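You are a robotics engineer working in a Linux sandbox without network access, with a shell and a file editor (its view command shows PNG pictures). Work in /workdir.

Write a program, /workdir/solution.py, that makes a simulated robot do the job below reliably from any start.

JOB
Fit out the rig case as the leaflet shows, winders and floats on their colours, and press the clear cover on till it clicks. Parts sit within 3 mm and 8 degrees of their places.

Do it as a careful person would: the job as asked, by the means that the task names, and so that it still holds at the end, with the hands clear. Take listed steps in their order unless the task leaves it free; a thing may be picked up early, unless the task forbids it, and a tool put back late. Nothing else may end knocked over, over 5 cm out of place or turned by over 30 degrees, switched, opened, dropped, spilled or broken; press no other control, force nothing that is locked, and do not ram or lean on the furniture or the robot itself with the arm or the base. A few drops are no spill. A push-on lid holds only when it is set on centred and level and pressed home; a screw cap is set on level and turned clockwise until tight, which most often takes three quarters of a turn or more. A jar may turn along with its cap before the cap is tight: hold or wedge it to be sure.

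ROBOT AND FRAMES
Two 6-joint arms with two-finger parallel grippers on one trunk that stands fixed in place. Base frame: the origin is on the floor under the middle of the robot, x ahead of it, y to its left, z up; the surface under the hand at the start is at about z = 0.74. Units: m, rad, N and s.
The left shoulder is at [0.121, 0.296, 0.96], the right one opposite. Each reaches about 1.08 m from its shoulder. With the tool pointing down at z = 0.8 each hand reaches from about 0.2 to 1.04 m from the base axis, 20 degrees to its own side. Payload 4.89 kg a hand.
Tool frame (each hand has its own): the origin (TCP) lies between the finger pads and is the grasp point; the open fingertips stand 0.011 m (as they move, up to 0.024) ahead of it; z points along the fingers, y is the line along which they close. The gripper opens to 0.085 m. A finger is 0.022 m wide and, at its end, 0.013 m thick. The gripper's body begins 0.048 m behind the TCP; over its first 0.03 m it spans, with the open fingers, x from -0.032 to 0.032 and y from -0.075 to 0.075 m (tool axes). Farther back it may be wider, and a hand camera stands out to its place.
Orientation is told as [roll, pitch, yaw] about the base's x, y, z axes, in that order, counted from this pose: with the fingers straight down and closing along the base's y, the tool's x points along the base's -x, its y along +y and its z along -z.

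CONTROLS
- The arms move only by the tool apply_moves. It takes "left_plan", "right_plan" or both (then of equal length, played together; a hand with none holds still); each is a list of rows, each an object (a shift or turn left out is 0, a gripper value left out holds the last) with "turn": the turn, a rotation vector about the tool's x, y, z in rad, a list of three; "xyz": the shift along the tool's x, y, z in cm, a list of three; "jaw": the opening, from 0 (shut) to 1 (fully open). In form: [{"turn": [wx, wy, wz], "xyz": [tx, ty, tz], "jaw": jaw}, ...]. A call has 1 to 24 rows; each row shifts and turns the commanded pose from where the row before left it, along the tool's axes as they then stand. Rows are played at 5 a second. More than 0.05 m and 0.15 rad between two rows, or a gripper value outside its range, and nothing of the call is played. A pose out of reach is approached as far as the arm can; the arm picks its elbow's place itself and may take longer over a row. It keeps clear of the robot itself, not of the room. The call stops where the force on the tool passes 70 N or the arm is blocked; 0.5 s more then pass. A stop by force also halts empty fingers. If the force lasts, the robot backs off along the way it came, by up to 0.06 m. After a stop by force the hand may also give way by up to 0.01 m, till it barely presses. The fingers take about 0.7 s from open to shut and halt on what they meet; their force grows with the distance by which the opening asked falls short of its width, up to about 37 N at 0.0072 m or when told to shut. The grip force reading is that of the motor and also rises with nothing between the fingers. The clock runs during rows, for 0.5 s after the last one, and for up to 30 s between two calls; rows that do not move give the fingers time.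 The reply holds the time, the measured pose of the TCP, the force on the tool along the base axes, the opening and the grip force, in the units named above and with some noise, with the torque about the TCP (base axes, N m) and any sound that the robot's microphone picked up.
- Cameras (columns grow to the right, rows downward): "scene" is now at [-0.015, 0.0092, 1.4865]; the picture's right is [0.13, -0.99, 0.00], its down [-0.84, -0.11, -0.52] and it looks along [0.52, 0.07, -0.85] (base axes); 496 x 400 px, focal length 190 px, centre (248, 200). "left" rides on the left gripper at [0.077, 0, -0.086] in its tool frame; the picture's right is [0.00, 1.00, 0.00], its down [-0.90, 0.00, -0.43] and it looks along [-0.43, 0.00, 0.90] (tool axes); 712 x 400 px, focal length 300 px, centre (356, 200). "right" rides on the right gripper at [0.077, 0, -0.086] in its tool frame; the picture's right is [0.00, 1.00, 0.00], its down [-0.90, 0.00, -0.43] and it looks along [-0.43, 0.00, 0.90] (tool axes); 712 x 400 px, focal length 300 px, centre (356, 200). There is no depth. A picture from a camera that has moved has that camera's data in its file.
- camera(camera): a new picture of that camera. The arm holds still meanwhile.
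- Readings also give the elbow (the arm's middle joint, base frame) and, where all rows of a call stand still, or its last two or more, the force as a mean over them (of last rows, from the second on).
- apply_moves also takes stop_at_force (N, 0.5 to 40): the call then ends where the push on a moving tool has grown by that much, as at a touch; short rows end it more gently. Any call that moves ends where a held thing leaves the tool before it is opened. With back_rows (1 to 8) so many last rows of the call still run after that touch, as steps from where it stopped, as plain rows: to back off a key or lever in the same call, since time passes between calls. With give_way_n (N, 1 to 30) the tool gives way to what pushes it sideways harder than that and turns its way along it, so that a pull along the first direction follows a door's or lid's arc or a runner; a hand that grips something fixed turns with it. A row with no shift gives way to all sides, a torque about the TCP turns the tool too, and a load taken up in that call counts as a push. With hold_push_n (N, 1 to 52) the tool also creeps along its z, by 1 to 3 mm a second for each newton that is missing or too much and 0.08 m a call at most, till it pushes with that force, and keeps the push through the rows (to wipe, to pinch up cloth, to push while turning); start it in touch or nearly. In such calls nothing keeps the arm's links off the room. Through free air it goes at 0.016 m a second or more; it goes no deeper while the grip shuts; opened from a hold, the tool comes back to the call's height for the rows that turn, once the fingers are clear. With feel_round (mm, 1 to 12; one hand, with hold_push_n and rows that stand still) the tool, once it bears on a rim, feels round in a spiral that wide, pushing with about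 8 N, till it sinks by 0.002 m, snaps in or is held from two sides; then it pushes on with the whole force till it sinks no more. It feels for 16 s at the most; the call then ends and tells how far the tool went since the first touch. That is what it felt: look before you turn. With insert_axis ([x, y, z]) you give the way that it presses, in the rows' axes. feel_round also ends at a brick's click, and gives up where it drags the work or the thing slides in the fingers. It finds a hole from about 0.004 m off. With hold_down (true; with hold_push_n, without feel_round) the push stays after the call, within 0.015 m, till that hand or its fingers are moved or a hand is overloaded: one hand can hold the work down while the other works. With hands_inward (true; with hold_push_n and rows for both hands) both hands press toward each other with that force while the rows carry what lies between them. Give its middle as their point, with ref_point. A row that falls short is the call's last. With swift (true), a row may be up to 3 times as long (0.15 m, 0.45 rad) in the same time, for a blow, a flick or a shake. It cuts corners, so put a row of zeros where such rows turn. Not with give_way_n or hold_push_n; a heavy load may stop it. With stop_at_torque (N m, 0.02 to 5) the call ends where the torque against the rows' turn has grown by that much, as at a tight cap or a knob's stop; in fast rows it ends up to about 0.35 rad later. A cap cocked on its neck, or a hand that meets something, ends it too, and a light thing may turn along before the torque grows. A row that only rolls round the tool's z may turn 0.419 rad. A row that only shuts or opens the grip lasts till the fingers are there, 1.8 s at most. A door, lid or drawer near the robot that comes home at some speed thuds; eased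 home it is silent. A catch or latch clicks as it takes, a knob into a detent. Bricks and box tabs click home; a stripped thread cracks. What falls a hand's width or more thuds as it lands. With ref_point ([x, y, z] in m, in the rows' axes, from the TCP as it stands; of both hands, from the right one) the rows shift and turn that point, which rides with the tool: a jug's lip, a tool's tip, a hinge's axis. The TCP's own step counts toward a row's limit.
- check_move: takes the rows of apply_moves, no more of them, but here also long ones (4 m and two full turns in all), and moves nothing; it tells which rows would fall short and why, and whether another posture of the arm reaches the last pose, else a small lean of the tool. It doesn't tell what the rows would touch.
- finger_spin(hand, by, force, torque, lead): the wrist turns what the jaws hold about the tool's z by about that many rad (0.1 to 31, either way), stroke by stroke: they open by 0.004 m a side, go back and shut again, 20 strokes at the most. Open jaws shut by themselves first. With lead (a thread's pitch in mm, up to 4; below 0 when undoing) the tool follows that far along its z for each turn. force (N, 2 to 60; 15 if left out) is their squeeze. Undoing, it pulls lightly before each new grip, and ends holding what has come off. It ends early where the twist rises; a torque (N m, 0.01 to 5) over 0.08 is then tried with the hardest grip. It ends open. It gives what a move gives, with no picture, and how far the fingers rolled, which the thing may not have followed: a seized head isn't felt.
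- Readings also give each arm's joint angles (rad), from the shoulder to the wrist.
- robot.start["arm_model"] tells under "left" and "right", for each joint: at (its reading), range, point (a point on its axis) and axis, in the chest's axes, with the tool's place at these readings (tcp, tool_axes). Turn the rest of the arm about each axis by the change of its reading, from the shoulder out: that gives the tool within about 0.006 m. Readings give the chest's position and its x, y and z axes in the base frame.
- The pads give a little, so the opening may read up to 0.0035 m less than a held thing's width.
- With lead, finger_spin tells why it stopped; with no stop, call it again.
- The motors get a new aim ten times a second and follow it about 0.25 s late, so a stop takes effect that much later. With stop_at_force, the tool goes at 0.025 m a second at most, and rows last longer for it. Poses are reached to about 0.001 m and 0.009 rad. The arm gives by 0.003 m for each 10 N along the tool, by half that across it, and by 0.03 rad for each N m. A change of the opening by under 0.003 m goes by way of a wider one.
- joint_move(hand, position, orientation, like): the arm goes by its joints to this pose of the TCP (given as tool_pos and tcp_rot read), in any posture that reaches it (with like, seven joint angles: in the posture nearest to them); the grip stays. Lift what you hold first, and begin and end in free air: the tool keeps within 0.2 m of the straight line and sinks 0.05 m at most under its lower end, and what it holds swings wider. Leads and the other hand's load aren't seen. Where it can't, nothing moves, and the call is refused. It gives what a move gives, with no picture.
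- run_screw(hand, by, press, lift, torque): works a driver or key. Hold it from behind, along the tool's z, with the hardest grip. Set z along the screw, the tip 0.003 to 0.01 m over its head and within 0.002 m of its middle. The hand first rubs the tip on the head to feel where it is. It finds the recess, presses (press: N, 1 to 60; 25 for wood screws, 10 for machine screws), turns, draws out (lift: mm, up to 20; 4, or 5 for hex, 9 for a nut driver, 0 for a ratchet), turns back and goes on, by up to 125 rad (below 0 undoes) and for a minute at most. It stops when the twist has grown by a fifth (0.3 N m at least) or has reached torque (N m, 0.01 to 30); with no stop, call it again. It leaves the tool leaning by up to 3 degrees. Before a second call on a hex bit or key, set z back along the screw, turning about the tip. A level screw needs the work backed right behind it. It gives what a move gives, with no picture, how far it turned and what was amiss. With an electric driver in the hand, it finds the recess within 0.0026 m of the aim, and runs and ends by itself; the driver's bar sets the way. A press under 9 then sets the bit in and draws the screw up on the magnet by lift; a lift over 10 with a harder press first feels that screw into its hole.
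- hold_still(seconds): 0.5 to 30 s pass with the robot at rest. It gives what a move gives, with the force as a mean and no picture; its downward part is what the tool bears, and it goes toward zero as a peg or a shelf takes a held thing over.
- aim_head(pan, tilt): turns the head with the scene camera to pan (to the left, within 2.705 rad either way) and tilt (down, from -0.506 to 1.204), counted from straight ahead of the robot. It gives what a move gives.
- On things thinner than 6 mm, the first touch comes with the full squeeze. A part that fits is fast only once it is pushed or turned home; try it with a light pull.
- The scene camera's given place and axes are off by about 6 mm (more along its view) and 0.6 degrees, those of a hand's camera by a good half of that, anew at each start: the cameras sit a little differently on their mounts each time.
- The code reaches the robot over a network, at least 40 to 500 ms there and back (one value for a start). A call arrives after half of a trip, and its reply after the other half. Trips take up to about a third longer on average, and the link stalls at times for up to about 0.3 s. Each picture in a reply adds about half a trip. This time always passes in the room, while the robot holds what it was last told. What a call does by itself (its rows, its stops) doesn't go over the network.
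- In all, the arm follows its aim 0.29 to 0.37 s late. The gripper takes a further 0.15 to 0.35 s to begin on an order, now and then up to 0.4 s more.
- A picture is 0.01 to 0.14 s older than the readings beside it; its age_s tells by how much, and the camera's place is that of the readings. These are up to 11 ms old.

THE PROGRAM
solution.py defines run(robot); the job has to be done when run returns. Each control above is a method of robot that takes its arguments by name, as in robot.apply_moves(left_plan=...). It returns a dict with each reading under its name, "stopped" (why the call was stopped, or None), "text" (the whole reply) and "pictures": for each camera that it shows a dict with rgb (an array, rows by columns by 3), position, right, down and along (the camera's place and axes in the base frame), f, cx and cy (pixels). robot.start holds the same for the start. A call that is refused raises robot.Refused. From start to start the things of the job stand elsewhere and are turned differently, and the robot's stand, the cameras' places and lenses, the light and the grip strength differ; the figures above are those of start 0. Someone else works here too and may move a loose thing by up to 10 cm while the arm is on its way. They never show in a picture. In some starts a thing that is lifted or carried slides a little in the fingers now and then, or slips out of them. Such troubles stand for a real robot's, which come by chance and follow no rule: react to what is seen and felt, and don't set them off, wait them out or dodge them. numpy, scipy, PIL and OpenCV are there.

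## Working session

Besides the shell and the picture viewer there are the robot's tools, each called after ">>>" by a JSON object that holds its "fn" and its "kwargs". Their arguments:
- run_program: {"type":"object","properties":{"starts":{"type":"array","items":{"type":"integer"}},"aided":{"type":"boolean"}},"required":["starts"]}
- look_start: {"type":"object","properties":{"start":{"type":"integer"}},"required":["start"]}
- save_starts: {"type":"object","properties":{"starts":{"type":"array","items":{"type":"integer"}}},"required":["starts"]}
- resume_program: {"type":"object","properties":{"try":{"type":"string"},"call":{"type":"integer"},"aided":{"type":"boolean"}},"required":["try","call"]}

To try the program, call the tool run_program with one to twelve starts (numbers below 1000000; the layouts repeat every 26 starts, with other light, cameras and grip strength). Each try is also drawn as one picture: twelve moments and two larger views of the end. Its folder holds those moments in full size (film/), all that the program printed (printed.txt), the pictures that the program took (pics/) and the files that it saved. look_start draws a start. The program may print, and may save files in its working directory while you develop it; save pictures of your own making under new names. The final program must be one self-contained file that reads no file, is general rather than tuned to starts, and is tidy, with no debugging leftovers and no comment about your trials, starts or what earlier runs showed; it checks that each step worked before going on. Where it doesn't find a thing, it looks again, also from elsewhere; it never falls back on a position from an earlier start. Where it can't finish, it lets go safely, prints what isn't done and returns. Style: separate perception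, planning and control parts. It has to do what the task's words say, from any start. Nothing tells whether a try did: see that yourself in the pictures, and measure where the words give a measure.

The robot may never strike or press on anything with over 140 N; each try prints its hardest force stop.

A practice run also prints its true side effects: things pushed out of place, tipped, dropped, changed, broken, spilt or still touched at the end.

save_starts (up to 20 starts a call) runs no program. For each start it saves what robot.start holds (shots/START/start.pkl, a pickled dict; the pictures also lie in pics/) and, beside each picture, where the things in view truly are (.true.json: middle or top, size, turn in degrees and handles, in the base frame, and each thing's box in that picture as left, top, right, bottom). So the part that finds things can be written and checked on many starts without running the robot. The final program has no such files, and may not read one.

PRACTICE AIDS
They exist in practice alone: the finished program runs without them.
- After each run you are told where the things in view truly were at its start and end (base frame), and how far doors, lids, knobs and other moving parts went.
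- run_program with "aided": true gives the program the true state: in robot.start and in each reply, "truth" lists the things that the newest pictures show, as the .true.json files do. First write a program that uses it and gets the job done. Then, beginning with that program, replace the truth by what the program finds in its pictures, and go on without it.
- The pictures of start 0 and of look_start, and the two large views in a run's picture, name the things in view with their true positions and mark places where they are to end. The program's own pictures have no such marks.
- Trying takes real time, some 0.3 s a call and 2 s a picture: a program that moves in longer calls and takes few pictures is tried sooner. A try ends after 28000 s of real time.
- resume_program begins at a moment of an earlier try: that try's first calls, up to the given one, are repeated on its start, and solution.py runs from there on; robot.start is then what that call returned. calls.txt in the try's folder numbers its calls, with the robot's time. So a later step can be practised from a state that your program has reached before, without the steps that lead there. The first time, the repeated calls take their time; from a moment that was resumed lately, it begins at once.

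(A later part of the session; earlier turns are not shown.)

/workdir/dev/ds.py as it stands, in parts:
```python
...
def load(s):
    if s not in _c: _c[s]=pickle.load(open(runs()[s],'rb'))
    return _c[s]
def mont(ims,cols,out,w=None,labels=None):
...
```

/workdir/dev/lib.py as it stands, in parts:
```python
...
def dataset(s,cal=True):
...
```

```bash
cd /workdir; cat src/c3_things.py src/c4_scene.py src/d_kinematics.py
```

```text
# ---------------------------------------------------------------- perception: the other things

def outline(view, shape, pose, spacing):
    """For each piece the points along its visible outline, with their normals in the picture."""
    loops = []
    for own, paints in shape.pieces:
        points = pose.outward(own)
        pixels = view.project(points)
        order = cv2.convexHull(pixels.astype(np.float32), returnPoints=False)[:, 0]
        loop = np.r_[order, order[0]]
        sides = np.diff(pixels[loop], axis=0)
        marks = np.r_[0, np.cumsum(np.linalg.norm(sides, axis=1))]
        at = np.linspace(0, marks[-1], int(np.clip(marks[-1] / spacing, 8, 250)), endpoint=False) + 0.01
        side = (np.searchsorted(marks, at) - 1).clip(0, len(order) - 1)
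        samples = np.stack([np.interp(at, marks, points[loop, k]) for k in range(3)], 1)
        distance = np.linalg.norm(points.mean(0) - view.pose.p)
        loops.append((distance, samples, side, pixels[order], unit(sides[:, ::-1] * [1, -1]), paints))
    for distance, samples, side, _, normals, paints in loops:
        shown = np.ones(len(samples), bool)
        if shape.kind == "winder":
            shown &= np.abs(pose.inward(samples)[:, 2]) > 3.5 * MM
        for other, _, _, corners, facing, _ in loops:
            if other < distance:
                shown &= (view.project(samples) @ facing.T - (corners * facing).sum(1)).max(1) > 1
        yield samples[shown], normals[side[shown]], paints


def match_outline(view, clear, shape, pose, reach, floor):
    """Where the picture has the thing's outline: points, slopes, misses and how sure each is."""
    scale = view.focal / max(np.linalg.norm(pose.p - view.pose.p), 0.05)
    reach = max(2.0, reach * scale)
    offsets = np.arange(-np.ceil(reach) - 2, np.ceil(reach) + 2.01, 0.5)
    for points, normals, paints in outline(view, shape, pose, 2):
        pixels = view.project(points)
        sighted = (view.sample(clear, pixels) > 0.99) & (points[:, 2] > floor)
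        if sighted.sum() < 2:
            continue
        points, normals = points[sighted], normals[sighted]
        lines = pixels[sighted, None] + offsets[:, None] * normals[:, None]
        colour, paint = view.sample(view.rgb, lines), view.sample(view.paint(*paints), lines)
        colour = cv2.blur(colour, (1, 3))
        inner, outer = colour[:, 3:-5], colour[:, 5:-3]
        contrast = np.linalg.norm(outer - inner, axis=2) / ((outer + inner).max(2) / 2 + 15)
        merit = (0.1 + 0.9 * paint[:, :-8]) * (1 - 0.7 * paint[:, 8:]) * view.sample(clear, lines)[:, 4:-4]
        misses, index, strength = best_offsets(contrast, offsets[4:-4], reach, merit)
        yield points, view.slopes(points, normals), misses, merit[index] * np.minimum(strength / 0.09, 1)


# How firmly a fit is tied to its guess: along, then about, the three axes.
LOOSE = np.array([1e3, 1e3, 1e3, 3.0, 3.0, 3.0])
RESTING = np.array([1e3, 1e3, 1e12, 1e9, 1e9, 3.0])
LEVEL = np.array([1e3, 1e3, 1e3, 1e9, 1e9, 3.0])
FAR, NEAR = (7, 5, 3, 2, 1.2), (2.5, 1.5, 1.2, 1.2)


def fit_shape(sights, shape, guess, stiffness, reaches, axes=np.eye(3), floor=0.0):
    """How well (0 to 1) the thing's outline meets the views near the guess, and at which pose.

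    Sights are views with their masks. Reaches (mm) tell how far edges are sought in each round."""
    pose, score = guess, 0.0
    for reach in reaches:
        matches = [match for view, clear in sights
                   for match in match_outline(view, clear, shape, pose, reach * MM, floor)]
        if not matches:
            return 0.0, guess
        points, slopes, misses, sure = (np.concatenate(column) for column in zip(*matches))
        rows = np.hstack([slopes @ axes, np.cross(points - pose.p, slopes) @ axes])
        strain = np.r_[(pose.p - guess.p) @ axes, turn_vector(pose.R @ guess.R.T) @ axes]
        weight = np.sqrt(sure)
        step = robust_step(rows * weight[:, None], misses * weight, 0.4 * reach, stiffness, strain)
        pose = pose.nudged(np.r_[axes @ step[:3], axes @ step[3:]])
        score = np.sum(sure / (1 + (misses - rows @ step) ** 4)) / max(len(sure), 30)
    return score, pose


def slide_shape(sights, shape, guess, span, step=2 * MM):
    """Slide the guess level to where its outline best parts its paint from the rest."""
    shifts = floor_grid([-span] * 2, [span + step / 2] * 2, 0, step).reshape(-1, 3)
    gain, count = np.zeros(len(shifts)), np.zeros(len(shifts))
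    for view, clear in sights:
        points, normals, paints = next(outline(view, shape, guess, 6))
        moved = view.project(guess.p + shifts) - view.project(guess.p)
        pixels = view.project(points) + moved[:, None]
        band = normals * max(1.5, 1.8 * MM * view.focal / np.linalg.norm(guess.p - view.pose.p))
        paint, sighted = view.paint(*paints), view.sample(clear, pixels)
        inner = 0.5 * (view.sample(paint, pixels - band) + view.sample(paint, pixels - 2 * band))
        gain += (sighted * (inner - 0.8 * view.sample(paint, pixels + band))).sum(1) / max(len(points), 1)
        count += sighted.sum(1) / max(len(points), 1)
        if shape.kind == "sinker" and span > 0:
            eye = view.project(guess.outward([0, 0, shape.size[2] / 2 - 2.5 * MM]))
            gain += 0.3 * view.sample(view.glints, eye + moved)
    scores = gain / np.maximum(count, 0.7 * len(sights))
    return scores.max(), guess.shifted(shifts[scores.argmax()])


def eye_glint(sights, shape, pose):
    """How clearly (0 to 1) a sinker's metal eye shines where this pose has it."""
    eye = pose.outward([[0, 0, shape.size[2] / 2 - 2.5 * MM]])
    return float(np.mean([view.at(view.glints * clear, eye) for view, clear in sights]))


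def rate(sights, shape, fit):
    """A fit's score with the paint inside the outline, and a sinker's eye, counted in."""
    score, pose = fit
    score = 0.6 * score + 0.4 * slide_shape(sights, shape, pose, 0)[0]
    if shape.kind == "sinker":
        score = 0.75 * score + 0.25 * eye_glint(sights, shape, pose)
    return score * (1 if len(sights) > 1 else 0.8), pose


def ranked(fits):
    return sorted(fits, key=lambda fit: -fit[0])


def best_of(fits):
    return max(fits, key=lambda fit: fit[0], default=(0.0, None))


def presence(views, paints, grid):
    """Share of the views in which each point of the grid shows these paints."""
    seen = sum(view.at(view.clear, grid) for view in views)
    painted = sum(view.at(view.paint(*paints) * view.clear, grid) for view in views)
    return painted / np.maximum(seen, min(len(views), 1.5))


def patches(views, paints, low, high, height, radius, count):
    """Middles of the likeliest patches of these paints and of about this radius."""
    step = 2 * MM
    grid = floor_grid(np.subtract(low, 0.04), np.add(high, 0.04), height, step)
    share = presence(views, paints, grid) ** 2
    size = radius / step
    stand_out = cv2.GaussianBlur(share, (0, 0), 0.6 * size) - cv2.GaussianBlur(share, (0, 0), 2 * size)
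    peaks = stand_out == cv2.dilate(stand_out, np.ones((2 * int(size) + 3,) * 2, np.uint8))
    peaks &= (stand_out > 0.06) & (grid[..., :2] > low).all(2) & (grid[..., :2] < high).all(2)
    return grid[peaks][np.argsort(-stand_out[peaks])[:count]]


def spot_oblongs(views, paints, low, high, height, size, border, step):
    """Level poses, well apart, at which an oblong of these paints stands out from its border."""
    half = int(np.hypot(*size) / 2 / step + border / step) + 1
    grid = floor_grid(np.subtract(low, half * step), np.add(high, half * step), height, step)
    share = presence(views, paints, grid)
    cells = floor_grid([-half] * 2, [half + 1] * 2, 0, 1) * step
    yaws, scores = np.radians(np.arange(-90, 90, 2)), []
    for yaw in yaws:
        beyond = (np.abs(cells @ yawed(yaw))[..., :2] - np.divide(size, 2)).max(2)
        inside, round_it = beyond < step / 2, (beyond > step) & (beyond < step + border)
        template = (inside / inside.sum() - round_it / round_it.sum()).astype(np.float32)
        scores.append(cv2.matchTemplate(share, template, cv2.TM_CCORR))
    best, turned = np.max(scores, 0), np.argmax(scores, 0)
    poses = []
    while best.max() > 0.25 and len(poses) < 3:
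        row, column = np.unravel_index(best.argmax(), best.shape)
        poses.append(level_pose(*grid[row + half, column + half], yaws[turned[row, column]]))
        cv2.circle(best, (int(column), int(row)), int(0.6 * size[0] / step), 0, -1)
    return poses


# ---------------------------------------------------------------- perception: the scene

WORK_AREA = np.array([[0.14, -0.6], [0.95, 0.6]])
FOUND = {"winder": 0.55, "tub": 0.45, "float": 0.33, "sinker": 0.3, "divider": 0.4, "cover": 0.35}


def around(point, radius):
    return np.subtract(point[:2], radius), np.add(point[:2], radius)


def lying(count, span, tilt=np.pi / 2):
    return [yawed(yaw) @ turn([0, tilt, 0]) for yaw in np.arange(count) * span / count]


def find_board(views):
    """The board that has the long divider in its holder."""
    sights = [(view, view.clear) for view in views]
    fits = []
    for rough in spot_oblongs(views, ("wood",), *WORK_AREA, BOARD_TOP, BOARD.size[:2], 0.03, 0.005):
        _, pose = fit_shape(sights, BOARD, Pose([*rough.p[:2], TABLE], rough.R), RESTING, (12,) + FAR)
        for board in (pose, pose @ Pose(R=yawed(np.pi))):
            held = [slide_shape(sights, SHAPES[name], board @ Pose(place), 0.01)[0]
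                    for name, place in HOLDERS.items()]
            fits.append((np.mean(held), board))
    score, board = best_of(fits)
    return board if score > 0.2 else None


def find_leaflet(views, board):
    """The middle of the foot of the leaflet that leans behind the board, x running along it."""
    step = 4 * MM
    cells = floor_grid((-0.3, 0.14), (0.65, 0.55), 0, step)
    grid = board.outward(cells)
    white = sum(view.at(view.paint("white") * view.clear, grid) for view in views)
    table = sum(view.at(view.paint("table") * view.clear, grid) for view in views)
    paper = cv2.morphologyEx((white > table + 0.3).astype(np.float32), cv2.MORPH_CLOSE, np.ones((5, 5)))
    bare = (table > white + 0.3).astype(np.float32)
    half = int(LEAFLET_WIDTH / 2 / step) + 12
    own = floor_grid([-half] * 2, [half + 1] * 2, 0, 1) * step
    fits = []
    for yaw in np.radians(np.arange(-20, 21, 1)):
        x, y, _ = np.moveaxis(own @ yawed(yaw), -1, 0)
        sheet = (np.abs(x) < LEAFLET_WIDTH / 2) & (y > 0) & (y < 0.03)
        border = (np.abs(x) < LEAFLET_WIDTH / 2 + 0.03) & (np.abs(y) < 0.03) & ~sheet
        template = (sheet / sheet.sum() - border / border.sum()).astype(np.float32)
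        scores = cv2.filter2D(paper - bare, -1, template, borderType=cv2.BORDER_CONSTANT)
        _, score, _, (column, row) = cv2.minMaxLoc(scores)
        fits.append((score, board @ Pose(cells[row, column], yawed(yaw))))
    score, leaflet = best_of(fits)
    return leaflet if score > 0.5 else None


class Scene:
    """What is known of the table: the case, the board, the leaflet and the loose things."""

    def __init__(self):
        self.case = self.board = self.leaflet = None
        self.poses = {}

    def bodies(self, without=()):
        """The convex pieces of the known things."""
        return [pose.outward(points) for name, pose in self.poses.items() if name not in without
                for points, _ in SHAPES[name].pieces]

    def sights(self, views, point, without=()):
        """The nearest views that show this point, each with a mask of what doesn't hide it."""
        showing = [view for view in views if view.at(view.clear, point + 0.015 * circle(8)).mean() > 0.3]
        bodies = [body for body in self.bodies(without) if np.linalg.norm(body.mean(0) - point) < 0.15]
        sights = []
        for view in sorted(showing, key=lambda view: np.linalg.norm(view.pose.p - point))[:4]:
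            eye = view.pose.p
            nearer = [body for body in bodies
                      if np.linalg.norm(body - eye, axis=1).min() < np.linalg.norm(point - eye)]
            sights.append((view, view.clear * (1 - view.covered(nearer, 1))))
        return sights

    def off_board(self, points):
        """How far points lie outside of the board's edge, seen from above."""
        return (np.abs(self.board.inward(points))[..., :2] - BOARD.size[:2] / 2).max(-1)

    def supports(self, point):
        """Heights of the surfaces that a thing near this point may rest on."""
        beyond = self.off_board(point)
        return [TABLE] * bool(beyond > -0.015) + [BOARD_TOP] * bool(beyond < 0.015)

    def plausible(self, shape, pose):
        """Whether a thing at this pose neither sinks into the table or board nor floats over them."""
        points = pose.outward(shape.points)
        beyond = self.off_board(points)
        if (points[:, 2] < np.where(beyond < -3 * MM, BOARD_TOP, TABLE) - 4 * MM).any():
            return False
        if self.off_board(pose.p) < 2 * MM or self.in_case(pose.p, 0.005):
            return True
        return points[:, 2].min() < TABLE + 5 * MM

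    def taken(self, point, without=()):
        """Whether this point lies within a known thing or the leaflet."""
        if self.leaflet is not None:
            x, y, _ = self.leaflet.inward(point)
            if abs(x) < LEAFLET_WIDTH / 2 + 0.01 and y > 0:
                return True
        return any((np.abs(pose.inward(point)) < SHAPES[name].size / 2 + MM).all()
                   for name, pose in self.poses.items() if name not in without)

    def on_table(self, views, point):
        """Whether the point is in the case or has table or board round it."""
        ring = np.array([*point[:2], TABLE]) + 0.035 * circle(24)
        return self.in_case(point) or presence(views, ("table", "wood"), ring).mean() > 0.25

    def in_case(self, point, margin=0.0):
        return bool((np.abs(self.case.inward(point)[:2]) < np.array(RIM[:2]) * MM + margin).all())

    def fit_round(self, name, sights, point):
        """The best fit of a round part near this point: standing, lying or leaning."""
        shape = SHAPES[name]
        attitudes = [np.eye(3)] + (lying(9, np.pi) if shape.kind == "winder" else lying(12, 2 * np.pi))
        guesses = [Pose([*point[:2], height + shape.depth(axes)], axes)
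                   for axes in attitudes for height in self.supports(point)]
        slid = [slide_shape(sights, shape, guess, 0.016) for guess in guesses]
        if best_of(slid)[0] < 0.15:
            return 0.0, None

        def best_fit(starts, stiffness, reaches):
            fits = [fit_shape(sights, shape, pose, stiffness, reaches) for pose in starts]
            return best_of(rate(sights, shape, fit) for fit in fits if self.plausible(shape, fit[1]))

        starts = [pose for _, pose in ranked(slid) if self.plausible(shape, pose)][:4] + [slid[0][1]]
        resting = best_fit(starts, RESTING, FAR[2:] + (1.2,))
        if resting[0] < 0.7 and shape.kind in ("winder", "tub"):
            starts += [slide_shape(sights, shape, Pose(point, axes), 0.016)[1]
                       for axes in lying(8, 2 * np.pi, np.pi / 4)]
        free = best_fit(starts, LOOSE, FAR)
        doubt = {"winder": 0.0, "tub": 0.02}.get(shape.kind, 0.08)
        return free if free[0] > resting[0] + doubt else resting

    def search_round(self, views, names, low, high, allowed=lambda point: True):
        """Fits (score, name, pose) of these round parts within the bounds."""
        fits = []
        for name in names:
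            shape = SHAPES[name]
            radius = {"winder": 0.016, "tub": 0.018, "float": 0.011, "sinker": 0.008}[shape.kind]
            height = TABLE + {"tub": 0.038, "float": 0.034}.get(shape.kind, 0.022)
            points = [point for point in patches(views, shape.pieces[0][1][:1], low, high, height, radius, 30)
                      if allowed(point) and not self.taken(point, names) and self.on_table(views, point)]
            for point in points[:6 if shape.kind in ("sinker", "float") else 3]:
                sights = self.sights(views, point, names)
                score, pose = self.fit_round(name, sights, point) if sights else (0.0, None)
                if pose is not None:
                    fits.append((score, name, pose))
        return fits

    def search_upright(self, views, name, low, high):
        """Fits (score, name, pose) of a divider or the cover within the bounds."""
        shape = SHAPES[name]
        corners, paints = shape.pieces[0]
        fits = []
        for height in ([TABLE] if shape.kind == "cover" else [BOARD_TOP]):
            top = height + shape.size[2]
            for rough in spot_oblongs(views, paints[:1], low, high, top, np.ptp(corners, axis=0)[:2], 0.012, 0.002):
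                guess = rough.shifted(-shape.size[2] / 2 * UP)
                fits.append(self.refit(name, views, guess))
        return [(score, name, pose) for score, pose in fits]

    def refit(self, name, views, guess, floor=0.0):
        """The fit of a thing near its guessed pose."""
        shape = SHAPES[name]
        sights = self.sights(views, guess.outward(shape.pieces[0][0].mean(0)), [name])
        stiffness = LOOSE if shape.kind in ("winder", "tub") else RESTING if shape.round else LEVEL
        return fit_shape(sights, shape, guess, stiffness, FAR[1:], floor=floor)

    def assign(self, names, fits):
        """Give each of these things its best fit that no better one claims; the rest are unknown."""
        for name in names:
            self.poses.pop(name, None)
        for score, name, pose in ranked(fits):
            if name not in self.poses and score > FOUND[SHAPES[name].kind] and not self.taken(pose.p):
                self.poses[name] = pose


# ---------------------------------------------------------------- planning: the arm

class Kinematics:
    """Forward and inverse kinematics of one arm, in the posture it starts in."""

    def __init__(self, model, chest):
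        ranges = np.array(model["range"])
        self.live = np.flatnonzero(ranges[:, 1] > ranges[:, 0])
        self.low, self.high = ranges[self.live].T
        self.home = np.array(model["at"])[self.live]
        self.points = chest.outward(np.array(model["point"])[self.live])
        self.axes = unit(np.array(model["axis"])[self.live] @ chest.R.T)
        self.tcp = chest.outward(model["tcp"])
        self.tool_axes = chest.R @ np.array(model["tool_axes"]).T
        self.foot = self.points[0]

    def forward(self, q):
        """Tool places and axes, joint points and joint axes for rows of joint angles."""
        R = np.broadcast_to(np.eye(3), (len(q), 3, 3))
        t = np.zeros((len(q), 3))
        points, axes = [], []
        for j in range(6):
            points.append(R @ self.points[j] + t)
            axes.append(R @ self.axes[j])
            R = R @ turn(np.outer(q[:, j] - self.home[j], self.axes[j]))
            t = points[-1] - R @ self.points[j]
        return R @ self.tcp + t, R @ self.tool_axes, np.stack(points, 1), np.stack(axes, 1)

    def inverse(self, poses):
        """Joint angles for the poses, and how far (rad) each stays inside the arm's limits."""
        places = np.array([pose.p for pose in poses])
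        frames = np.array([pose.R for pose in poses])
        bearing = lambda p: np.arctan2(p[..., 1] - self.foot[1], p[..., 0] - self.foot[0])
        q = np.tile(self.home, (len(poses), 1))
        q[:, 0] += self.axes[0, 2] * wrap(bearing(places) - bearing(self.tcp))
        _, R, _, axes = self.forward(q)
        rest = turn_vector(frames @ R.transpose(0, 2, 1))
        q[:, 5] += (rest * axes[:, 5]).sum(1)
        for _ in range(20):
            p, R, points, axes = self.forward(q)
            error = np.hstack([places - p, 0.3 * turn_vector(frames @ R.transpose(0, 2, 1))])
            miss = np.linalg.norm(error, axis=1)
            if miss.max() < 1e-4:
                break
            J = np.concatenate([np.cross(axes, p[:, None] - points), 0.3 * axes], 2)
            step = np.linalg.solve(J @ J.transpose(0, 2, 1) + 1e-4 * np.eye(6),
                                   J @ error[..., None])[..., 0]
            q += step / np.maximum(1, np.abs(step).max(1, keepdims=True) / 0.5)
        q[:, 5] = wrap(q[:, 5])
        room = np.minimum(q - self.low, self.high - q).min(1)
        room = np.minimum.reduce([room, q[:, 2] - 0.25, q[:, 4] - 0.3, np.pi - 0.3 - q[:, 4]])
        return q, np.where(miss < 1e-3, room, -1.0)

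    def path(self, start, q_start, goal):
        """Poses along a straight line to the goal, turning the way the wrist can."""
        q_goal = self.inverse([goal])[0][0]
        tilts = [swing(-UP, pose.axis) for pose in (start, goal)]
        yaws = [Pose(R=turn(-tilt) @ pose.R @ TOOL_DOWN.T).yaw
                for tilt, pose in zip(tilts, (start, goal))]
        change = q_goal - q_start
        by_joints = change[0] * self.axes[0, 2] + change[5] * self.axes[5, 2]
        spin = by_joints + wrap(yaws[1] - yaws[0] - by_joints)
        angle = np.hypot(spin, np.linalg.norm(tilts[1] - tilts[0]))
        count = int(max(1, np.ceil(np.linalg.norm(goal.p - start.p) / 0.045), np.ceil(angle / 0.125)))
        return [Pose(start.p + s * (goal.p - start.p),
                     turn(tilts[0] + s * (tilts[1] - tilts[0])) @ yawed(yaws[0] + s * spin) @ TOOL_DOWN)
                for s in np.arange(1, count + 1) / count]
```

```bash
cd /workdir; cat dev/lib.py dev/ds.py dev/t_case.py dev/t_parts.py dev/t_search.py dev/collect.py; ls runs; ls runs/$(ls runs | head -1)
```

```text
import sys,glob,os; sys.path.insert(0,'/workdir/dev')
for f in sorted(glob.glob('/workdir/src/*.py')): exec(compile(open(f).read(),f,'exec'))
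import ds,pickle,time
np.set_printoptions(precision=2,suppress=True,linewidth=160)
def start_tool(r,h): return Pose(r[h+'_tool_pos'],Rotation.from_euler('xyz',r[h+'_tcp_rot']).as_matrix()@TOOL_DOWN)
def dataset(s,cal=True):
    d=ds.load(s); cams={h:Camera(d['start']['pictures'][h],start_tool(d['start'],h)) for h in HANDS}
    case=None
    if cal:
        c=pickle.load(open('/workdir/dev/cal.pk','rb'))[s]
        for h in HANDS: cams[h].mount=Pose(*c[h][:2]); cams[h].gains=c[h][2]
        case=Pose(*c['case'])
    V=[]
    for x in d['shots']:
        v=View(x['pic'],cams[x['hand']],Pose(x['p'],x['R']),x['width']); v.tag=x['tag']; v.hand=x['hand']; v.truth={t['name']:t for t in x['truth']}; V.append(v)
    return d,cams,V,case
import pickle,glob,numpy as np,cv2
def runs():
    return {int(f.split('start')[1].split('/')[0]):f for f in sorted(glob.glob('/workdir/runs/009_*/data.pk')+glob.glob('/workdir/runs/011_*/data.pk'))}
_c={}
def load(s):
    if s not in _c: _c[s]=pickle.load(open(runs()[s],'rb'))
    return _c[s]
def mont(ims,cols,out,w=None,labels=None):
    if w: ims=[cv2.resize(i,(w,int(i.shape[0]*w/i.shape[1])),interpolation=cv2.INTER_AREA if w<i.shape[1] else cv2.INTER_CUBIC) for i in ims]
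    h=max(i.shape[0] for i in ims); w=max(i.shape[1] for i in ims)
    W=np.zeros((-(-len(ims)//cols)*h,cols*w,3),np.uint8)
    for k,i in enumerate(ims):
        i=np.ascontiguousarray(i)
        if i.ndim==2: i=np.dstack([i]*3)
        i=i.astype(np.uint8).copy()
        if labels: cv2.putText(i,str(labels[k]),(2,12),0,0.42,(255,255,0),1)
        W[k//cols*h:k//cols*h+i.shape[0],k%cols*w:k%cols*w+i.shape[1]]=i
    cv2.imwrite(out,W[...,::-1])
exec(open('/workdir/dev/lib.py').read())
out={}
for s in ds.runs():
    d,cams,V,_=dataset(s,False); T=d['truth']['rig case']
    over=[v for v in V if v.tag=='over' and v.hand=='right']
    c0=spot_case(over[1:],(0.2,-0.5),(0.8,0.2))
    print(s,'truth',T['centre'][:2],T['yaw'])
    out[s]={}
    for h in ('right','left'):
        vs=[v for v in V if v.tag in('calib','over','survey','near clear cover') and v.hand==h and (v.at(v.clear,c0.outward(CASE_POINTS))>0.9).mean()>0.6]
        g=[fit_case([v],[spot_case([v],c0.p[:2]-0.02,c0.p[:2]+0.02)])[0] for v in vs]
        c,q=fit_case(vs,g,calibrate=True)
        m=cams[h]
        print('  ',h,len(vs),c.p[:2]*1000,round(np.degrees(c.yaw),2),round(q,2),(m.mount.p-m.given.p)*1000,turn_vector(m.mount.R@m.given.R.T)*1000, 'dev',np.array([np.linalg.norm(fit_case([v],[c])[0].p-c.p)*1000 for v in vs]))
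        grey=np.median(np.vstack([v.at(v.raw.astype(np.float32),c.outward(floor_grid((-0.1,-0.018),(0.1,0.005),0.005,0.003).reshape(-1,3))) for v in vs if v.tag=='calib']),0)
        m.gains=(grey.mean()/grey).astype(np.float32); print('      grey',grey)
        out[s][h]=(m.mount.p,m.mount.R,m.gains)
        if h=='right': out[s]['case']=(c.p,c.R)
pickle.dump(out,open('dev/cal.pk','wb'))
exec(open('/workdir/dev/lib.py').read())
def myname(n): return {'spare hook tub':'tub','clear cover':'cover'}.get(n,n.replace('rig ',''))
def attitudes(shape):
    side=[yawed(a)@turn([0,np.pi/2,0]) for a in np.radians(np.arange(0,360,30))]
    if shape.kind=='winder': return [np.eye(3)]+side[:6]
    if shape.round: return [np.eye(3)]+side
def draw(v,shape,pose,half=60,z=3):
    c=v.project(pose.p[None])[0]; g=np.stack(np.meshgrid(np.arange(-half,half,1/z),np.arange(-half,half,1/z)),-1)+c
    im=np.ascontiguousarray((v.sample(v.rgb,g)*1.5).clip(0,255).astype(np.uint8))
    for P,n,_ in outline(v,shape,pose,3):
        for u in (v.project(P)-c+half)*z: cv2.circle(im,tuple(np.round(u).astype(int)),1,(255,0,255),-1)
    return im
if __name__=='__main__':
  R={}
  for s in ds.runs():
    d,cams,V,c=dataset(s)
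    for n,t in d['truth'].items():
        m=myname(n)
        if m not in SHAPES: continue
        sh=SHAPES[m]; vs=[v for v in V if v.tag=='near '+n]
        if len(vs)<2 or (s==43): continue
        S=[(v,v.clear) for v in vs]; t0=time.process_time()
        if sh.round: res=[fit_shape(S,sh,Pose(t['centre'],A),ROUND) for A in attitudes(sh)]
        else: res=[fit_shape(S,sh,level_pose(*t['centre'],np.radians(t['yaw'])),LEVEL)]
        p,q=max(res,key=lambda r:r[1]); p,q=fit_shape(S,sh,p,ROUND if sh.round else LEVEL,(2,1.2,1.2))
        tilt=np.degrees(np.arccos(p.axis[2]))
        R.setdefault(sh.kind,[]).append((s,m,(p.p-t['centre'])*1000,tilt,t['tilt'],q,time.process_time()-t0,p,np.degrees(wrap(p.yaw-np.radians(t['yaw'])))))
  for k,r in R.items():
    E=np.array([x[2] for x in r]); Q=np.array([x[5] for x in r])
    print(k,len(r),'median',np.median(E,0),'mad',np.median(np.abs(E-np.median(E,0)),0),'q',np.percentile(Q,[0,10,50,90]),'t',np.mean([x[6] for x in r]).round(2))
    for x in r:
        tt=abs(90-x[3]) if k=='winder' else x[3]
        if np.abs(x[2]-np.median(E,0)).max()>1.3 or abs(tt-x[4])>3 or (k in('divider','cover') and abs(x[8])>0.8): print('    ',x[0],x[1],x[2],round(tt,1),x[4],round(x[5],2),round(x[8],1))
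  pickle.dump({(x[0],x[1]):(x[7].p,x[7].R) for r in R.values() for x in r},open('dev/fits.pk','wb'))
src=open('/workdir/dev/t_parts.py').read(); exec(src[:src.index("if __name__")])
F=pickle.load(open('dev/fits.pk','rb')); np.set_printoptions(precision=1)
for s in [int(a) for a in sys.argv[1:]] or [s for s in ds.runs() if s!=43]:
    d,cams,V,c=dataset(s); T={myname(n):t for n,t in d['truth'].items()}
    sc=Scene(); sc.case=c; t0=time.process_time()
    over=[v for v in V if v.tag=='over']; sv=[v for v in V if v.tag=='survey']
    B=sc.board=find_board(over)
    t=T['case parts board']; 0 and print(s,'board',(B.p-t['centre'])[:2]*1000,round(np.degrees(B.yaw)-t['yaw'],1),end=' ')
    for vv in (over,over+sv):
        L=sc.leaflet=find_leaflet(vv,B); t=T['case leaflet']; L is None and print('leaf',None if L is None else (L.inward(t['centre'])[:2]*1000,round(np.degrees(L.yaw)-t['yaw'])),end=' ')
    fits=sc.search_upright(over,'cover',*WORK_AREA); sc.assign(['cover'],fits)
    0 and print('cover',[round(f[0],2).item() for f in fits],(sc.poses['cover'].p-T['cover']['centre'])*1000,round(time.process_time()-t0,1))
    o=''
    for n,p in HOLDERS.items():
        q,P=sc.refit(n,sv,B@Pose(p)); sc.poses[n]=P; o+=f'{q:.2f} {(P.p-T[n]["centre"])*1000}'
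    for names in ([n for n in SHAPES if SHAPES[n].kind in('winder','tub')],[n for n in SHAPES if 'float' in n],[n for n in SHAPES if 'sinker' in n]):
        t0=time.process_time(); fits=sc.search_round(sv,names,*around(B.p,0.32),lambda p:(np.abs(c.inward(p)[:2])>[0.125,0.077]).any()); sc.assign(names,fits)
        for n in names:
            true=[f[0] for f in fits if f[1]==n and np.linalg.norm((f[2].p-T[n]['centre'])[:2])<0.008]
            false=[f[0] for f in fits if f[1]==n and min(np.linalg.norm((f[2].p-T[m]['centre'])[:2]) for m in names if m==n or 'sinker' in m)>0.03]
            e=np.linalg.norm(sc.poses[n].p-T[n]['centre'])*1000 if n in sc.poses else -1
            if 0 and max(false+[0])>0.4: print('     fp',n,[(round(f[0],2).item(),B.inward(f[2].p).round(3).tolist(),round(f[2].axis[2],1).item()) for f in fits if f[1]==n and f[0]==max(false)])
            o+=f"|{n[:3]} {100*max(true+[0]):.0f}/{100*max(false+[0]):.0f}"+(f" e={e:.0f}!!" if not 0<=e<3 else '')
        o+=f' ({time.process_time()-t0:.0f}s) '
    print(s,o[o.index('|tub'):])
    o=''
    names=[n for n in SHAPES if 'sinker' in n]
    for n in SHAPES: 
        if n not in names and (s,n) in F: sc.poses[n]=Pose(*F[s,n])
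    for n in names:
        vs=[v for v in V if v.tag=='near '+n]
        if not vs: continue
        fits=sc.search_round(vs,names,*around(T[n]['centre'],0.09),lambda p:not sc.in_case(p))
        tr=[max([f[0] for f in fits if f[1]==m and np.linalg.norm((f[2].p-T[n]['centre'])[:2])<0.008]+[0]) for m in names]
        false=[f[0] for f in fits if min(np.linalg.norm((f[2].p-T[m]['centre'])[:2]) for m in names)>0.025]
        b=best_of([(f[0],f[2]) for f in fits if f[1]==n and np.linalg.norm((f[2].p-T[n]['centre'])[:2])<0.02])[1]
        o+=f"  {n[:3]}{'L' if T[n]['tilt'] else ''} {(np.array(tr)*100).round().astype(int)}{'' if names[np.argmax(tr)]==n else '!!'} f{100*max(false+[0]):.0f} "+(f"{(b.p-T[n]['centre'])*1000} t{np.degrees(np.arccos(b.axis[2].clip(-1,1))):.0f}" if b else '')
    print('   near',o)

import pickle
CAM_P = np.array([0.077, 0, -0.086])
CAM_R = np.array([[0,1,0],[-0.9026,0,-0.4305],[-0.4305,0,0.9026]]).T
def run(robot):
    S={'r':robot.start}; out=[]
    chest=Pose(robot.start['chest position'],np.array(robot.start['chest axes']).T)
    K={h:Kinematics(robot.start['arm_model'][h],chest) for h in HANDS}
    def tool(h): return Pose(S['r'][h+'_tool_pos'],Rotation.from_euler('xyz',S['r'][h+'_tcp_rot']).as_matrix()@TOOL_DOWN)
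    cmd={h:tool(h) for h in HANDS}; T={}
    def note(r):
        for t in r.get('truth',[]): T[t['name']]=t
    note(robot.start)
    def go(h,*goals):
        poses=[]; a=cmd[h]; q=np.array(S['r'][h+'_joint angles'])[K[h].live]
        for g in goals:
            poses+=K[h].path(a,q,g); a=g; q=K[h].inverse([g])[0][0]
        rows=[]; a=cmd[h]
        for b in poses:
            d=a.inverse()@b; rows.append({'xyz':(d.p*100).tolist(),'turn':turn_vector(d.R).tolist()}); a=b
        last=rows.pop(); rows+=[{k:(np.array(v)*f).tolist() for k,v in last.items()} for f in ((0.6,0.3,0.1) if np.linalg.norm(last['turn'])<0.01 else (1,))]+[{}]*3
        for i in range(0,len(rows),24):
            S['r']=robot.apply_moves(**{h+'_plan':rows[i:i+24]})
        cmd[h]=a
        e=tool(h).inverse()@a
        if np.linalg.norm(e.p)>0.005 or np.linalg.norm(turn_vector(e.R))>0.02 or S['r']['stopped']:
            print('short',h,a.p.round(3),e.p.round(3),turn_vector(e.R).round(2),S['r']['stopped']); cmd[h]=tool(h)
    def shot(h,tag):
        r=robot.camera(camera=h); note(r); t=tool(h)
        out.append(dict(tag=tag,hand=h,p=t.p,R=t.R,pic=r['pictures'][h],truth=r['truth'],width=S['r'][h+'_gripper_width']))
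    def camera_pose(c,yaw,pitch):
        R=yawed(yaw)@turn([0,pitch,0])@TOOL_DOWN
        return Pose(np.array(c)-R@CAM_P,R)
    def ok(h,p): return K[h].inverse([p])[1][0]>0.08
    def park(h):
        s=1 if h=='left' else -1
        go(h,Pose([*cmd[h].p[:2],1.1],cmd[h].R),Pose([0.42,s*0.5,1.1],TOOL_DOWN),Pose([0.25,s*0.74,1.1],yawed(s*0.5)@TOOL_DOWN))
    def calib(h):
        c=np.array(T['rig case']['centre'])
        y0=wrap(2*(np.radians(T['rig case']['yaw'])+np.pi/2))/2
        for yaw,pitch,dist,off in[(0,0.3,0.2,0.04),(1.57,0.0,0.22,0.04),(-1.57,0.0,0.22,0.04),(0,-0.1,0.22,0.04)]:
            R=yawed(y0+yaw)@turn([0,pitch,0])@TOOL_DOWN; C=R@CAM_R
            p=Pose(c-C[:,2]*dist+C[:,1]*off-R@CAM_P,R)
            if ok(h,p): go(h,p); shot(h,'calib')
    park('left')
    for x,y in((0.42,-0.2),(0.5,-0.25)):
        go('right',camera_pose([x,y,1.25],0,0.44 if x<0.45 else 0.25)); shot('right','over')
    calib('right')
    c=T['clear cover']['centre']; y0=wrap(2*(np.radians(T['clear cover']['yaw'])+np.pi/2))/2
    go('right',Pose([*cmd['right'].p[:2],0.92],cmd['right'].R))
    for y in (0,1.57):
        go('right',Pose([c[0],c[1],0.9],yawed(y0+y)@TOOL_DOWN)); shot('right','near clear cover')
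    park('right')
    go('left',Pose([0.42,0.5,1.1],TOOL_DOWN),camera_pose([0.45,0.15,1.25],0,0.44)); shot('left','over')
    L=T['long divider']; yaw=np.radians(L['yaw'])+np.pi/2
    B=level_pose(L['centre'][0],L['centre'][1],0.74,yaw)@Pose([-0.02,0,0])
    for u,w in((-0.06,0.13),(0.07,0.13),(0.17,0.1),(0.17,-0.12),(0.07,-0.15),(-0.06,-0.15)):
        go('left',camera_pose(B.outward([u,w,0.36]),yaw,0.44)); shot('left','survey')
    go('left',Pose([*cmd['left'].p[:2],0.95],cmd['left'].R))
    calib('left')
    rng=np.random.default_rng(int(abs(robot.start['left_tool_pos'][0])*1e4))
    names=[n for n in T if any(k in n for k in('winder','sinker','float','tub','divider','cover'))]
    names.sort(key=lambda n:T[n]['centre'][1])
    for n in names:
        c=np.array(T[n]['centre']); h='left'
        if 'cover' in n: continue
        for k in range(20):
            y=rng.uniform(-1.5,1.5); z=0.9 if 'cover' in n else 0.865
            ps=[Pose([c[0],c[1],z],yawed(y+d)@TOOL_DOWN) for d in (0,rng.choice([-1.3,1.3]))]
            if all(ok(h,p) and p.outward(CAM_P)[0]>0.19 for p in ps): break
        else: print('skip',n); continue
        go(h,Pose([*cmd[h].p[:2],0.9],cmd[h].R),Pose([c[0],c[1],0.9],ps[0].R),ps[0]); shot(h,'near '+n)
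        go(h,ps[1]); shot(h,'near '+n)
    pickle.dump(dict(shots=out,truth=T,start=robot.start),open('data.pk','wb'))
002_start1
004_start0
005_start0
006_start0
006_start24
006_start5
007_start0
007_start3
008_start24
009_start27
009_start43
010_start27
011_start26
011_start28
011_start30
011_start31
011_start34
011_start38
011_start39
011_start40
011_start41
011_start48
011_start50
012_start0
012_start1
pics
```

View /workdir/start0/pics/000_scene.png

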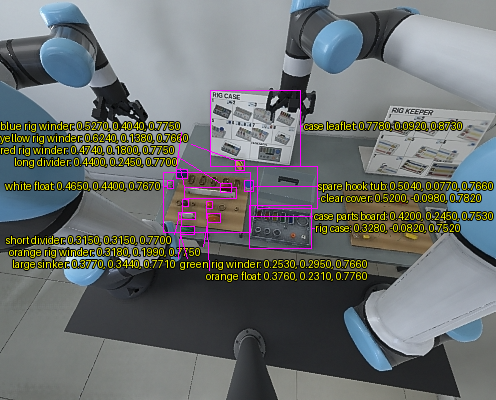

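```bash
cd /workdir; ls v; python3 -c "
import json
print(json.dumps(json.load(open('shots/0/pics/000_scene.true.json')))[:3500])"; ls shots/0 shots/0/pics
```

```text
a.png
n30.png
n43.png
o1.txt
o2.txt
{"time_s": 0.0, "things": [{"name": "rig case", "centre": [0.328, -0.082, 0.752], "size": [0.247, 0.151, 0.024], "yaw": -92.0, "tilt": 0, "foot_top_z": [0.74, 0.764], "box": [249, 205, 311, 248]}, {"name": "long divider", "centre": [0.44, 0.245, 0.77], "size": [0.231, 0.004, 0.042], "yaw": -90.0, "tilt": 0, "foot_top_z": [0.749, 0.791], "box": [184, 187, 236, 198]}, {"name": "short divider", "centre": [0.315, 0.315, 0.77], "size": [0.065, 0.004, 0.042], "yaw": -90.0, "tilt": 0, "foot_top_z": [0.749, 0.791], "box": [178, 212, 195, 219]}, {"name": "red rig winder", "centre": [0.474, 0.18, 0.775], "size": [0.016, 0.052, 0.052], "yaw": -166.0, "tilt": 0, "foot_top_z": [0.749, 0.801], "box": [220, 183, 231, 192]}, {"name": "orange rig winder", "centre": [0.318, 0.199, 0.775], "size": [0.016, 0.052, 0.052], "yaw": -172.0, "tilt": 0, "foot_top_z": [0.749, 0.801], "box": [207, 213, 220, 222]}, {"name": "yellow rig winder", "centre": [0.624, 0.138, 0.766], "size": [0.016, 0.052, 0.052], "yaw": 136.0, "tilt": 0, "foot_top_z": [0.74, 0.792], "box": [235, 160, 244, 170]}, {"name": "green rig winder", "centre": [0.253, 0.295, 0.766], "size": [0.016, 0.052, 0.052], "yaw": -179.0, "tilt": 0, "foot_top_z": [0.74, 0.792], "box": [180, 226, 194, 234]}, {"name": "blue rig winder", "centre": [0.527, 0.404, 0.775], "size": [0.016, 0.052, 0.052], "yaw": 24.0, "tilt": 0, "foot_top_z": [0.749, 0.801], "box": [176, 169, 187, 178]}, {"name": "spare hook tub", "centre": [0.504, 0.077, 0.766], "size": [0.042, 0.042, 0.034], "yaw": 20.0, "tilt": 0, "foot_top_z": [0.749, 0.783], "box": [244, 180, 253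, 191]}, {"name": "large sinker", "centre": [0.377, 0.344, 0.771], "size": [0.022, 0.022, 0.044], "yaw": 43.0, "tilt": 0, "foot_top_z": [0.749, 0.793], "box": [182, 199, 188, 206]}, {"name": "orange float", "centre": [0.376, 0.231, 0.776], "size": [0.025, 0.025, 0.054], "yaw": 179.0, "tilt": 0, "foot_top_z": [0.749, 0.803], "box": [206, 201, 212, 208]}, {"name": "white float", "centre": [0.465, 0.44, 0.767], "size": [0.025, 0.025, 0.054], "yaw": 144.0, "tilt": 0, "foot_top_z": [0.74, 0.794], "box": [167, 180, 173, 188]}, {"name": "clear cover", "centre": [0.52, -0.098, 0.782], "size": [0.247, 0.151, 0.084], "yaw": -97.0, "tilt": 0, "foot_top_z": [0.74, 0.824], "box": [257, 166, 317, 208]}, {"name": "case leaflet", "centre": [0.778, 0.092, 0.873], "size": [0.42, 0.193, 0.265], "yaw": -93.0, "tilt": 0, "foot_top_z": [0.74, 1.005], "box": [210, 90, 300, 166]}, {"name": "case parts board", "centre": [0.42, 0.245, 0.753], "size": [0.34, 0.28, 0.027], "yaw": -90.0, "tilt": 0, "foot_top_z": [0.74, 0.767], "box": [163, 172, 250, 232]}]}
shots/0:
pics
start.pkl

shots/0/pics:
000_left.json
000_left.png
000_left.true.json
000_right.json
000_right.png
000_right.true.json
000_scene.json
000_scene.png
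000_scene.true.json
```

```bash
cd /workdir; cat > dev/t_show.py <<'E'
exec(open('/workdir/dev/lib.py').read())
s=int(sys.argv[1]); d,cams,V,c=dataset(s)
tags=sys.argv[2].split(',')
vs=[v for v in V if any(t in v.tag for t in tags)][:int(sys.argv[3])]
ds.mont([v.raw for v in vs],2,'v/a.png',labels=[v.tag for v in vs])
E
python3 dev/t_show.py 26 over,calib,cover 6
```

```text
(no output)
```

View /workdir/v/a.png

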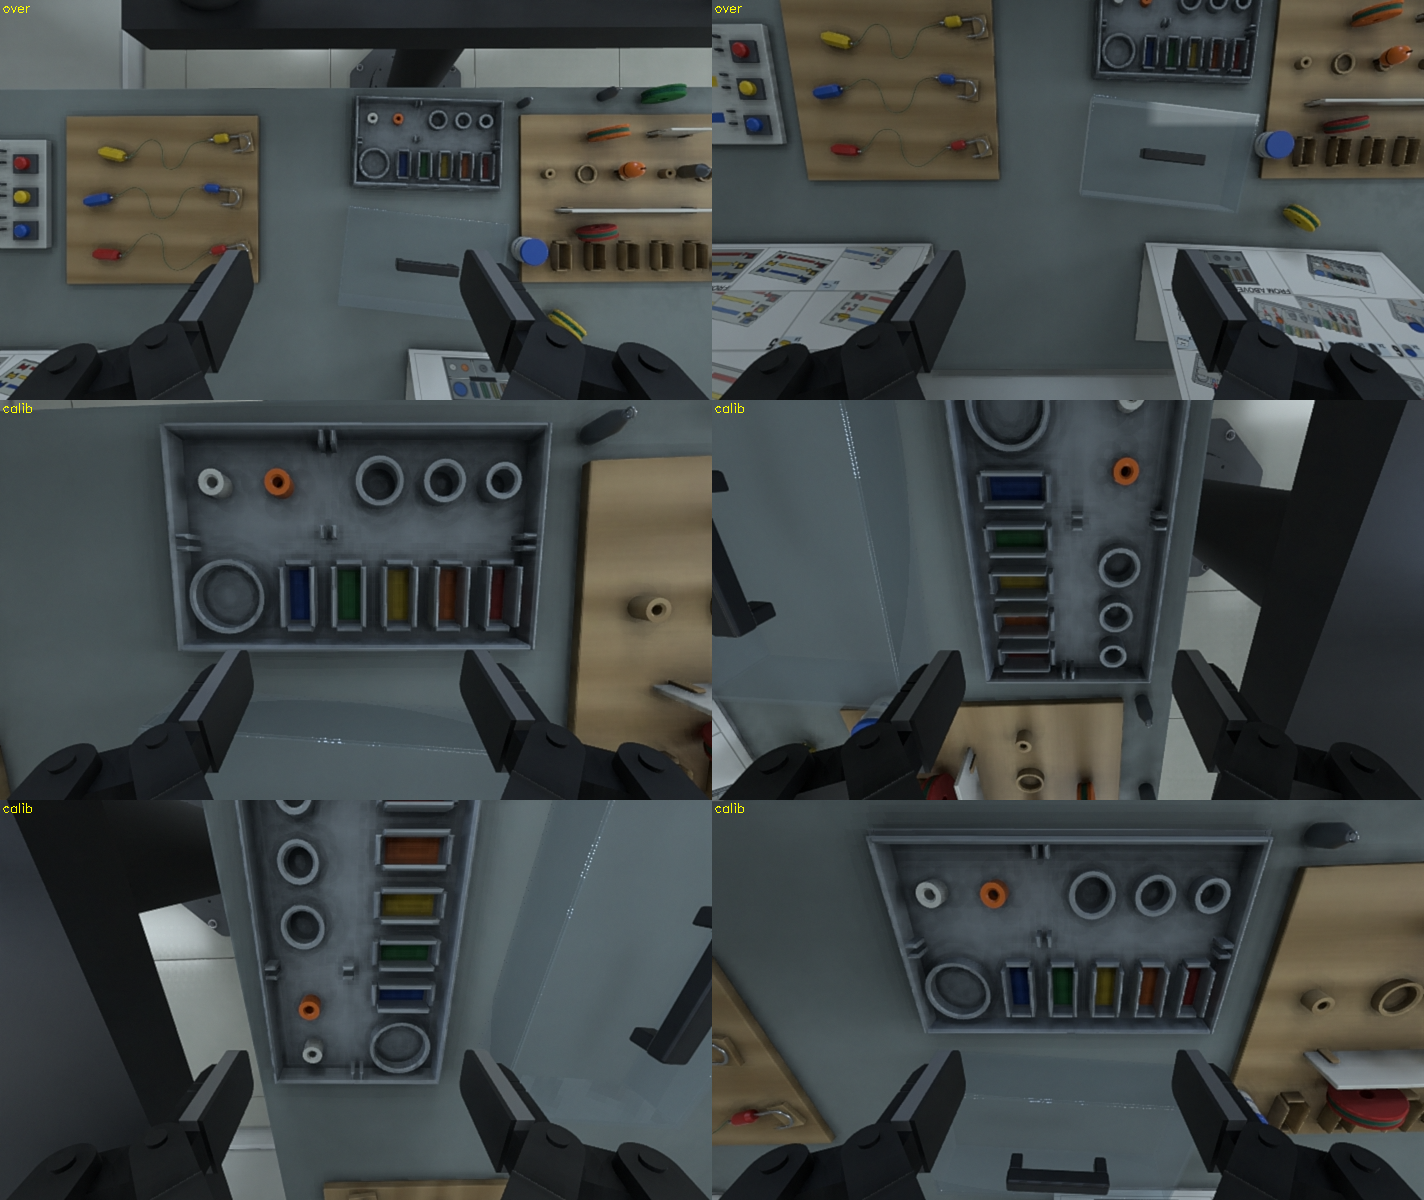

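```bash
cd /workdir; cat dev/t_reach.py tab.py; df -h /workdir | tail -1; free -g | head -2; ls runs/011_start26 runs/011_start26/pics | head -20; cat runs/011_start26/calls.txt | head -12; cat runs/011_start26/pics/001*.json | head -c 900
```

```text
exec(open('/workdir/dev/lib.py').read())
import collections,re
O=[]
for s in (0,1):
    o,st=pickle.load(open(f'runs/012_start{s}/reach.pk','rb')); O+=o
print(O[0][2])
bad=[o for o in O if 'short' in o[2]['text']]
print(len(O),len(bad)); print(bad[0][2])
print(collections.Counter(re.sub(r'[-\d.]+','#',o[2]['text'])[:330] for o in O).most_common(8))
chest=Pose(st['chest position'],np.array(st['chest axes']).T)
K={h:Kinematics(st['arm_model'][h],chest) for h in HANDS}
ims=[]
for h in HANDS:
    print(h,'points',K[h].points.round(3).tolist(),'tcp',K[h].tcp,'axes',K[h].axes.round(2).tolist(),'home',K[h].home)
    s=1 if h=='left' else -1
    q,_=K[h].inverse([Pose([0.25,s*0.74,1.1],yawed(s*0.5)@TOOL_DOWN)]); print(' parked',q,K[h].forward(q)[2].round(3).tolist())
    im=np.full((500,1100,3),255,np.uint8); f=lambda p:(int(550-p[1]*1000),int(550-p[0]*1000))
    for g in np.arange(-0.5,0.6,0.1):
        cv2.line(im,f((g,-1)),f((g,1)),(220,)*3); cv2.line(im,f((-1,g)),f((1,g)),(220,)*3); cv2.putText(im,f'{g:.1f}',f((0.06,g)),0,0.4,0); cv2.putText(im,f'{g:.1f}',f((g,0.54)),0,0.4,0)
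    for hh,P,r in O:
        if hh!=h: continue
        p,R=P[-1]; t=r['text']; c=(0,160,0) if 'every' in t else (255,0,0) if 'other arm' in t else (0,0,255) if 'body' in t else (0,0,0)
        if R[2,2]<-0.9999: cv2.circle(im,f(p),5,c,-1)
        else: cv2.line(im,f(p),f(p-R[:,2]*0.03),c,1); cv2.circle(im,f(p),2,c,-1)
    ims.append(im)
ds.mont(ims,1,'v/a.png')
import json,glob,pickle
T={}
for s in range(26):
    d={}
    for f in glob.glob(f'shots/{s}/pics/*.true.json'):
        for t in json.load(open(f))['things']: d[t['name']]=t
    T[s]=d
names=sorted({n for d in T.values() for n in d})
for n in names:
    print(n)
    for s in range(26):
        t=T[s].get(n)
        if t: print('   ',s,t['centre'],t['size'],t['yaw'],t['tilt'],t['foot_top_z'], {k:v for k,v in t.items() if k not in('name','centre','size','yaw','tilt','foot_top_z','box')} or '')
/dev/vda        252G  2.5G   79G   4% /
               total        used        free      shared  buff/cache   available
Mem:               3           0           3           0           0           3
runs/011_start26:
calls.txt
data.pk
film
film.png
pics
printed.txt
solution.py

runs/011_start26/pics:
000_left.json
000_left.png
000_right.json
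000_right.png
000_scene.json
000_scene.png
004_right.json
004_right.png
006_right.json
006_right.png
1 4.1 s apply_moves
2 6.3 s apply_moves
3 6.4 s camera
4 8.3 s apply_moves
5 8.3 s camera
6 11.8 s apply_moves
7 11.9 s camera
8 15.8 s apply_moves
9 15.8 s camera
10 21.4 s apply_moves
11 23.0 s apply_moves
12 23.1 s cameracat: 'runs/011_start26/pics/001*.json': No such file or directory
```

```bash
cd /workdir; python3 - <<'E'
import json,glob
for s in (17,1,4,2,8):
    T={}
    for f in glob.glob(f'shots/{s}/pics/*.true.json'):
        for t in json.load(open(f))['things']: T[t['name']]=t
    print(s)
    for n,t in T.items():
        if s==17 or t['tilt']: print('  ',n,t['centre'],t['size'],t['yaw'],t['tilt'],t['foot_top_z'])
E
grep -h -m3 -A6 "fall short" runs/012_start0/printed.txt | head -20 | cut -c1-400
```

```text
17
   rig case [0.654, -0.256, 0.752] [0.247, 0.151, 0.024] -42.0 0 [0.74, 0.764]
   long divider [0.491, 0.06, 0.77] [0.231, 0.004, 0.042] -45.0 0 [0.749, 0.791]
   short divider [0.354, 0.021, 0.77] [0.065, 0.004, 0.042] -45.0 0 [0.749, 0.791]
   red rig winder [0.336, 0.179, 0.766] [0.016, 0.052, 0.052] -78.0 0 [0.74, 0.792]
   orange rig winder [0.429, -0.124, 0.766] [0.016, 0.052, 0.052] 28.0 0 [0.74, 0.792]
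   yellow rig winder [0.433, 0.187, 0.775] [0.016, 0.052, 0.052] 149.0 0 [0.749, 0.801]
   green rig winder [0.476, 0.238, 0.775] [0.016, 0.052, 0.052] 50.0 0 [0.749, 0.801]
   blue rig winder [0.475, 0.024, 0.775] [0.016, 0.052, 0.052] 49.0 0 [0.749, 0.801]
   spare hook tub [0.659, 0.122, 0.757] [0.042, 0.042, 0.034] -32.0 0 [0.74, 0.774]
   medium sinker [0.543, -0.163, 0.749] [0.018, 0.018, 0.04] -136.0 90 [0.738, 0.759]
   large sinker [0.402, -0.074, 0.771] [0.022, 0.022, 0.044] 152.0 0 [0.749, 0.793]
   orange float [0.63, -0.046, 0.767] [0.025, 0.025, 0.054] -45.0 0 [0.74, 0.794]
   white float [0.506, -0.16, 0.761] [0.025, 0.025, 0.054] 133.0 90 [0.744, 0.779]
   clear cover [0.8, -0.11, 0.782] [0.247, 0.151, 0.084] -45.0 0 [0.74, 0.824]
   case parts board [0.477, 0.046, 0.753] [0.34, 0.28, 0.027] -45.0 0 [0.74, 0.767]
   case leaflet [0.838, 0.169, 0.873] [0.42, 0.193, 0.265] -49.0 0 [0.74, 1.005]
1
   red rig winder [0.309, 0.027, 0.748] [0.016, 0.052, 0.052] -5.0 90 [0.74, 0.756]
   green rig winder [0.499, 0.055, 0.767] [0.016, 0.052, 0.052] 76.0 47 [0.734, 0.8]
4
   green rig winder [0.708, -0.079, 0.748] [0.016, 0.052, 0.052] 77.0 90 [0.74, 0.756]
   small sinker [0.588, 0.283, 0.747] [0.014, 0.014, 0.036] -178.0 90 [0.737, 0.757]
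2
   spare hook tub [0.21, 0.091, 0.761] [0.042, 0.042, 0.034] -176.0 15 [0.739, 0.784]
8
   spare hook tub [0.362, 0.129, 0.762] [0.042, 0.042, 0.034] -56.0 16 [0.737, 0.786]
   large sinker [0.352, 0.082, 0.751] [0.022, 0.022, 0.044] -102.0 90 [0.74, 0.762]
```

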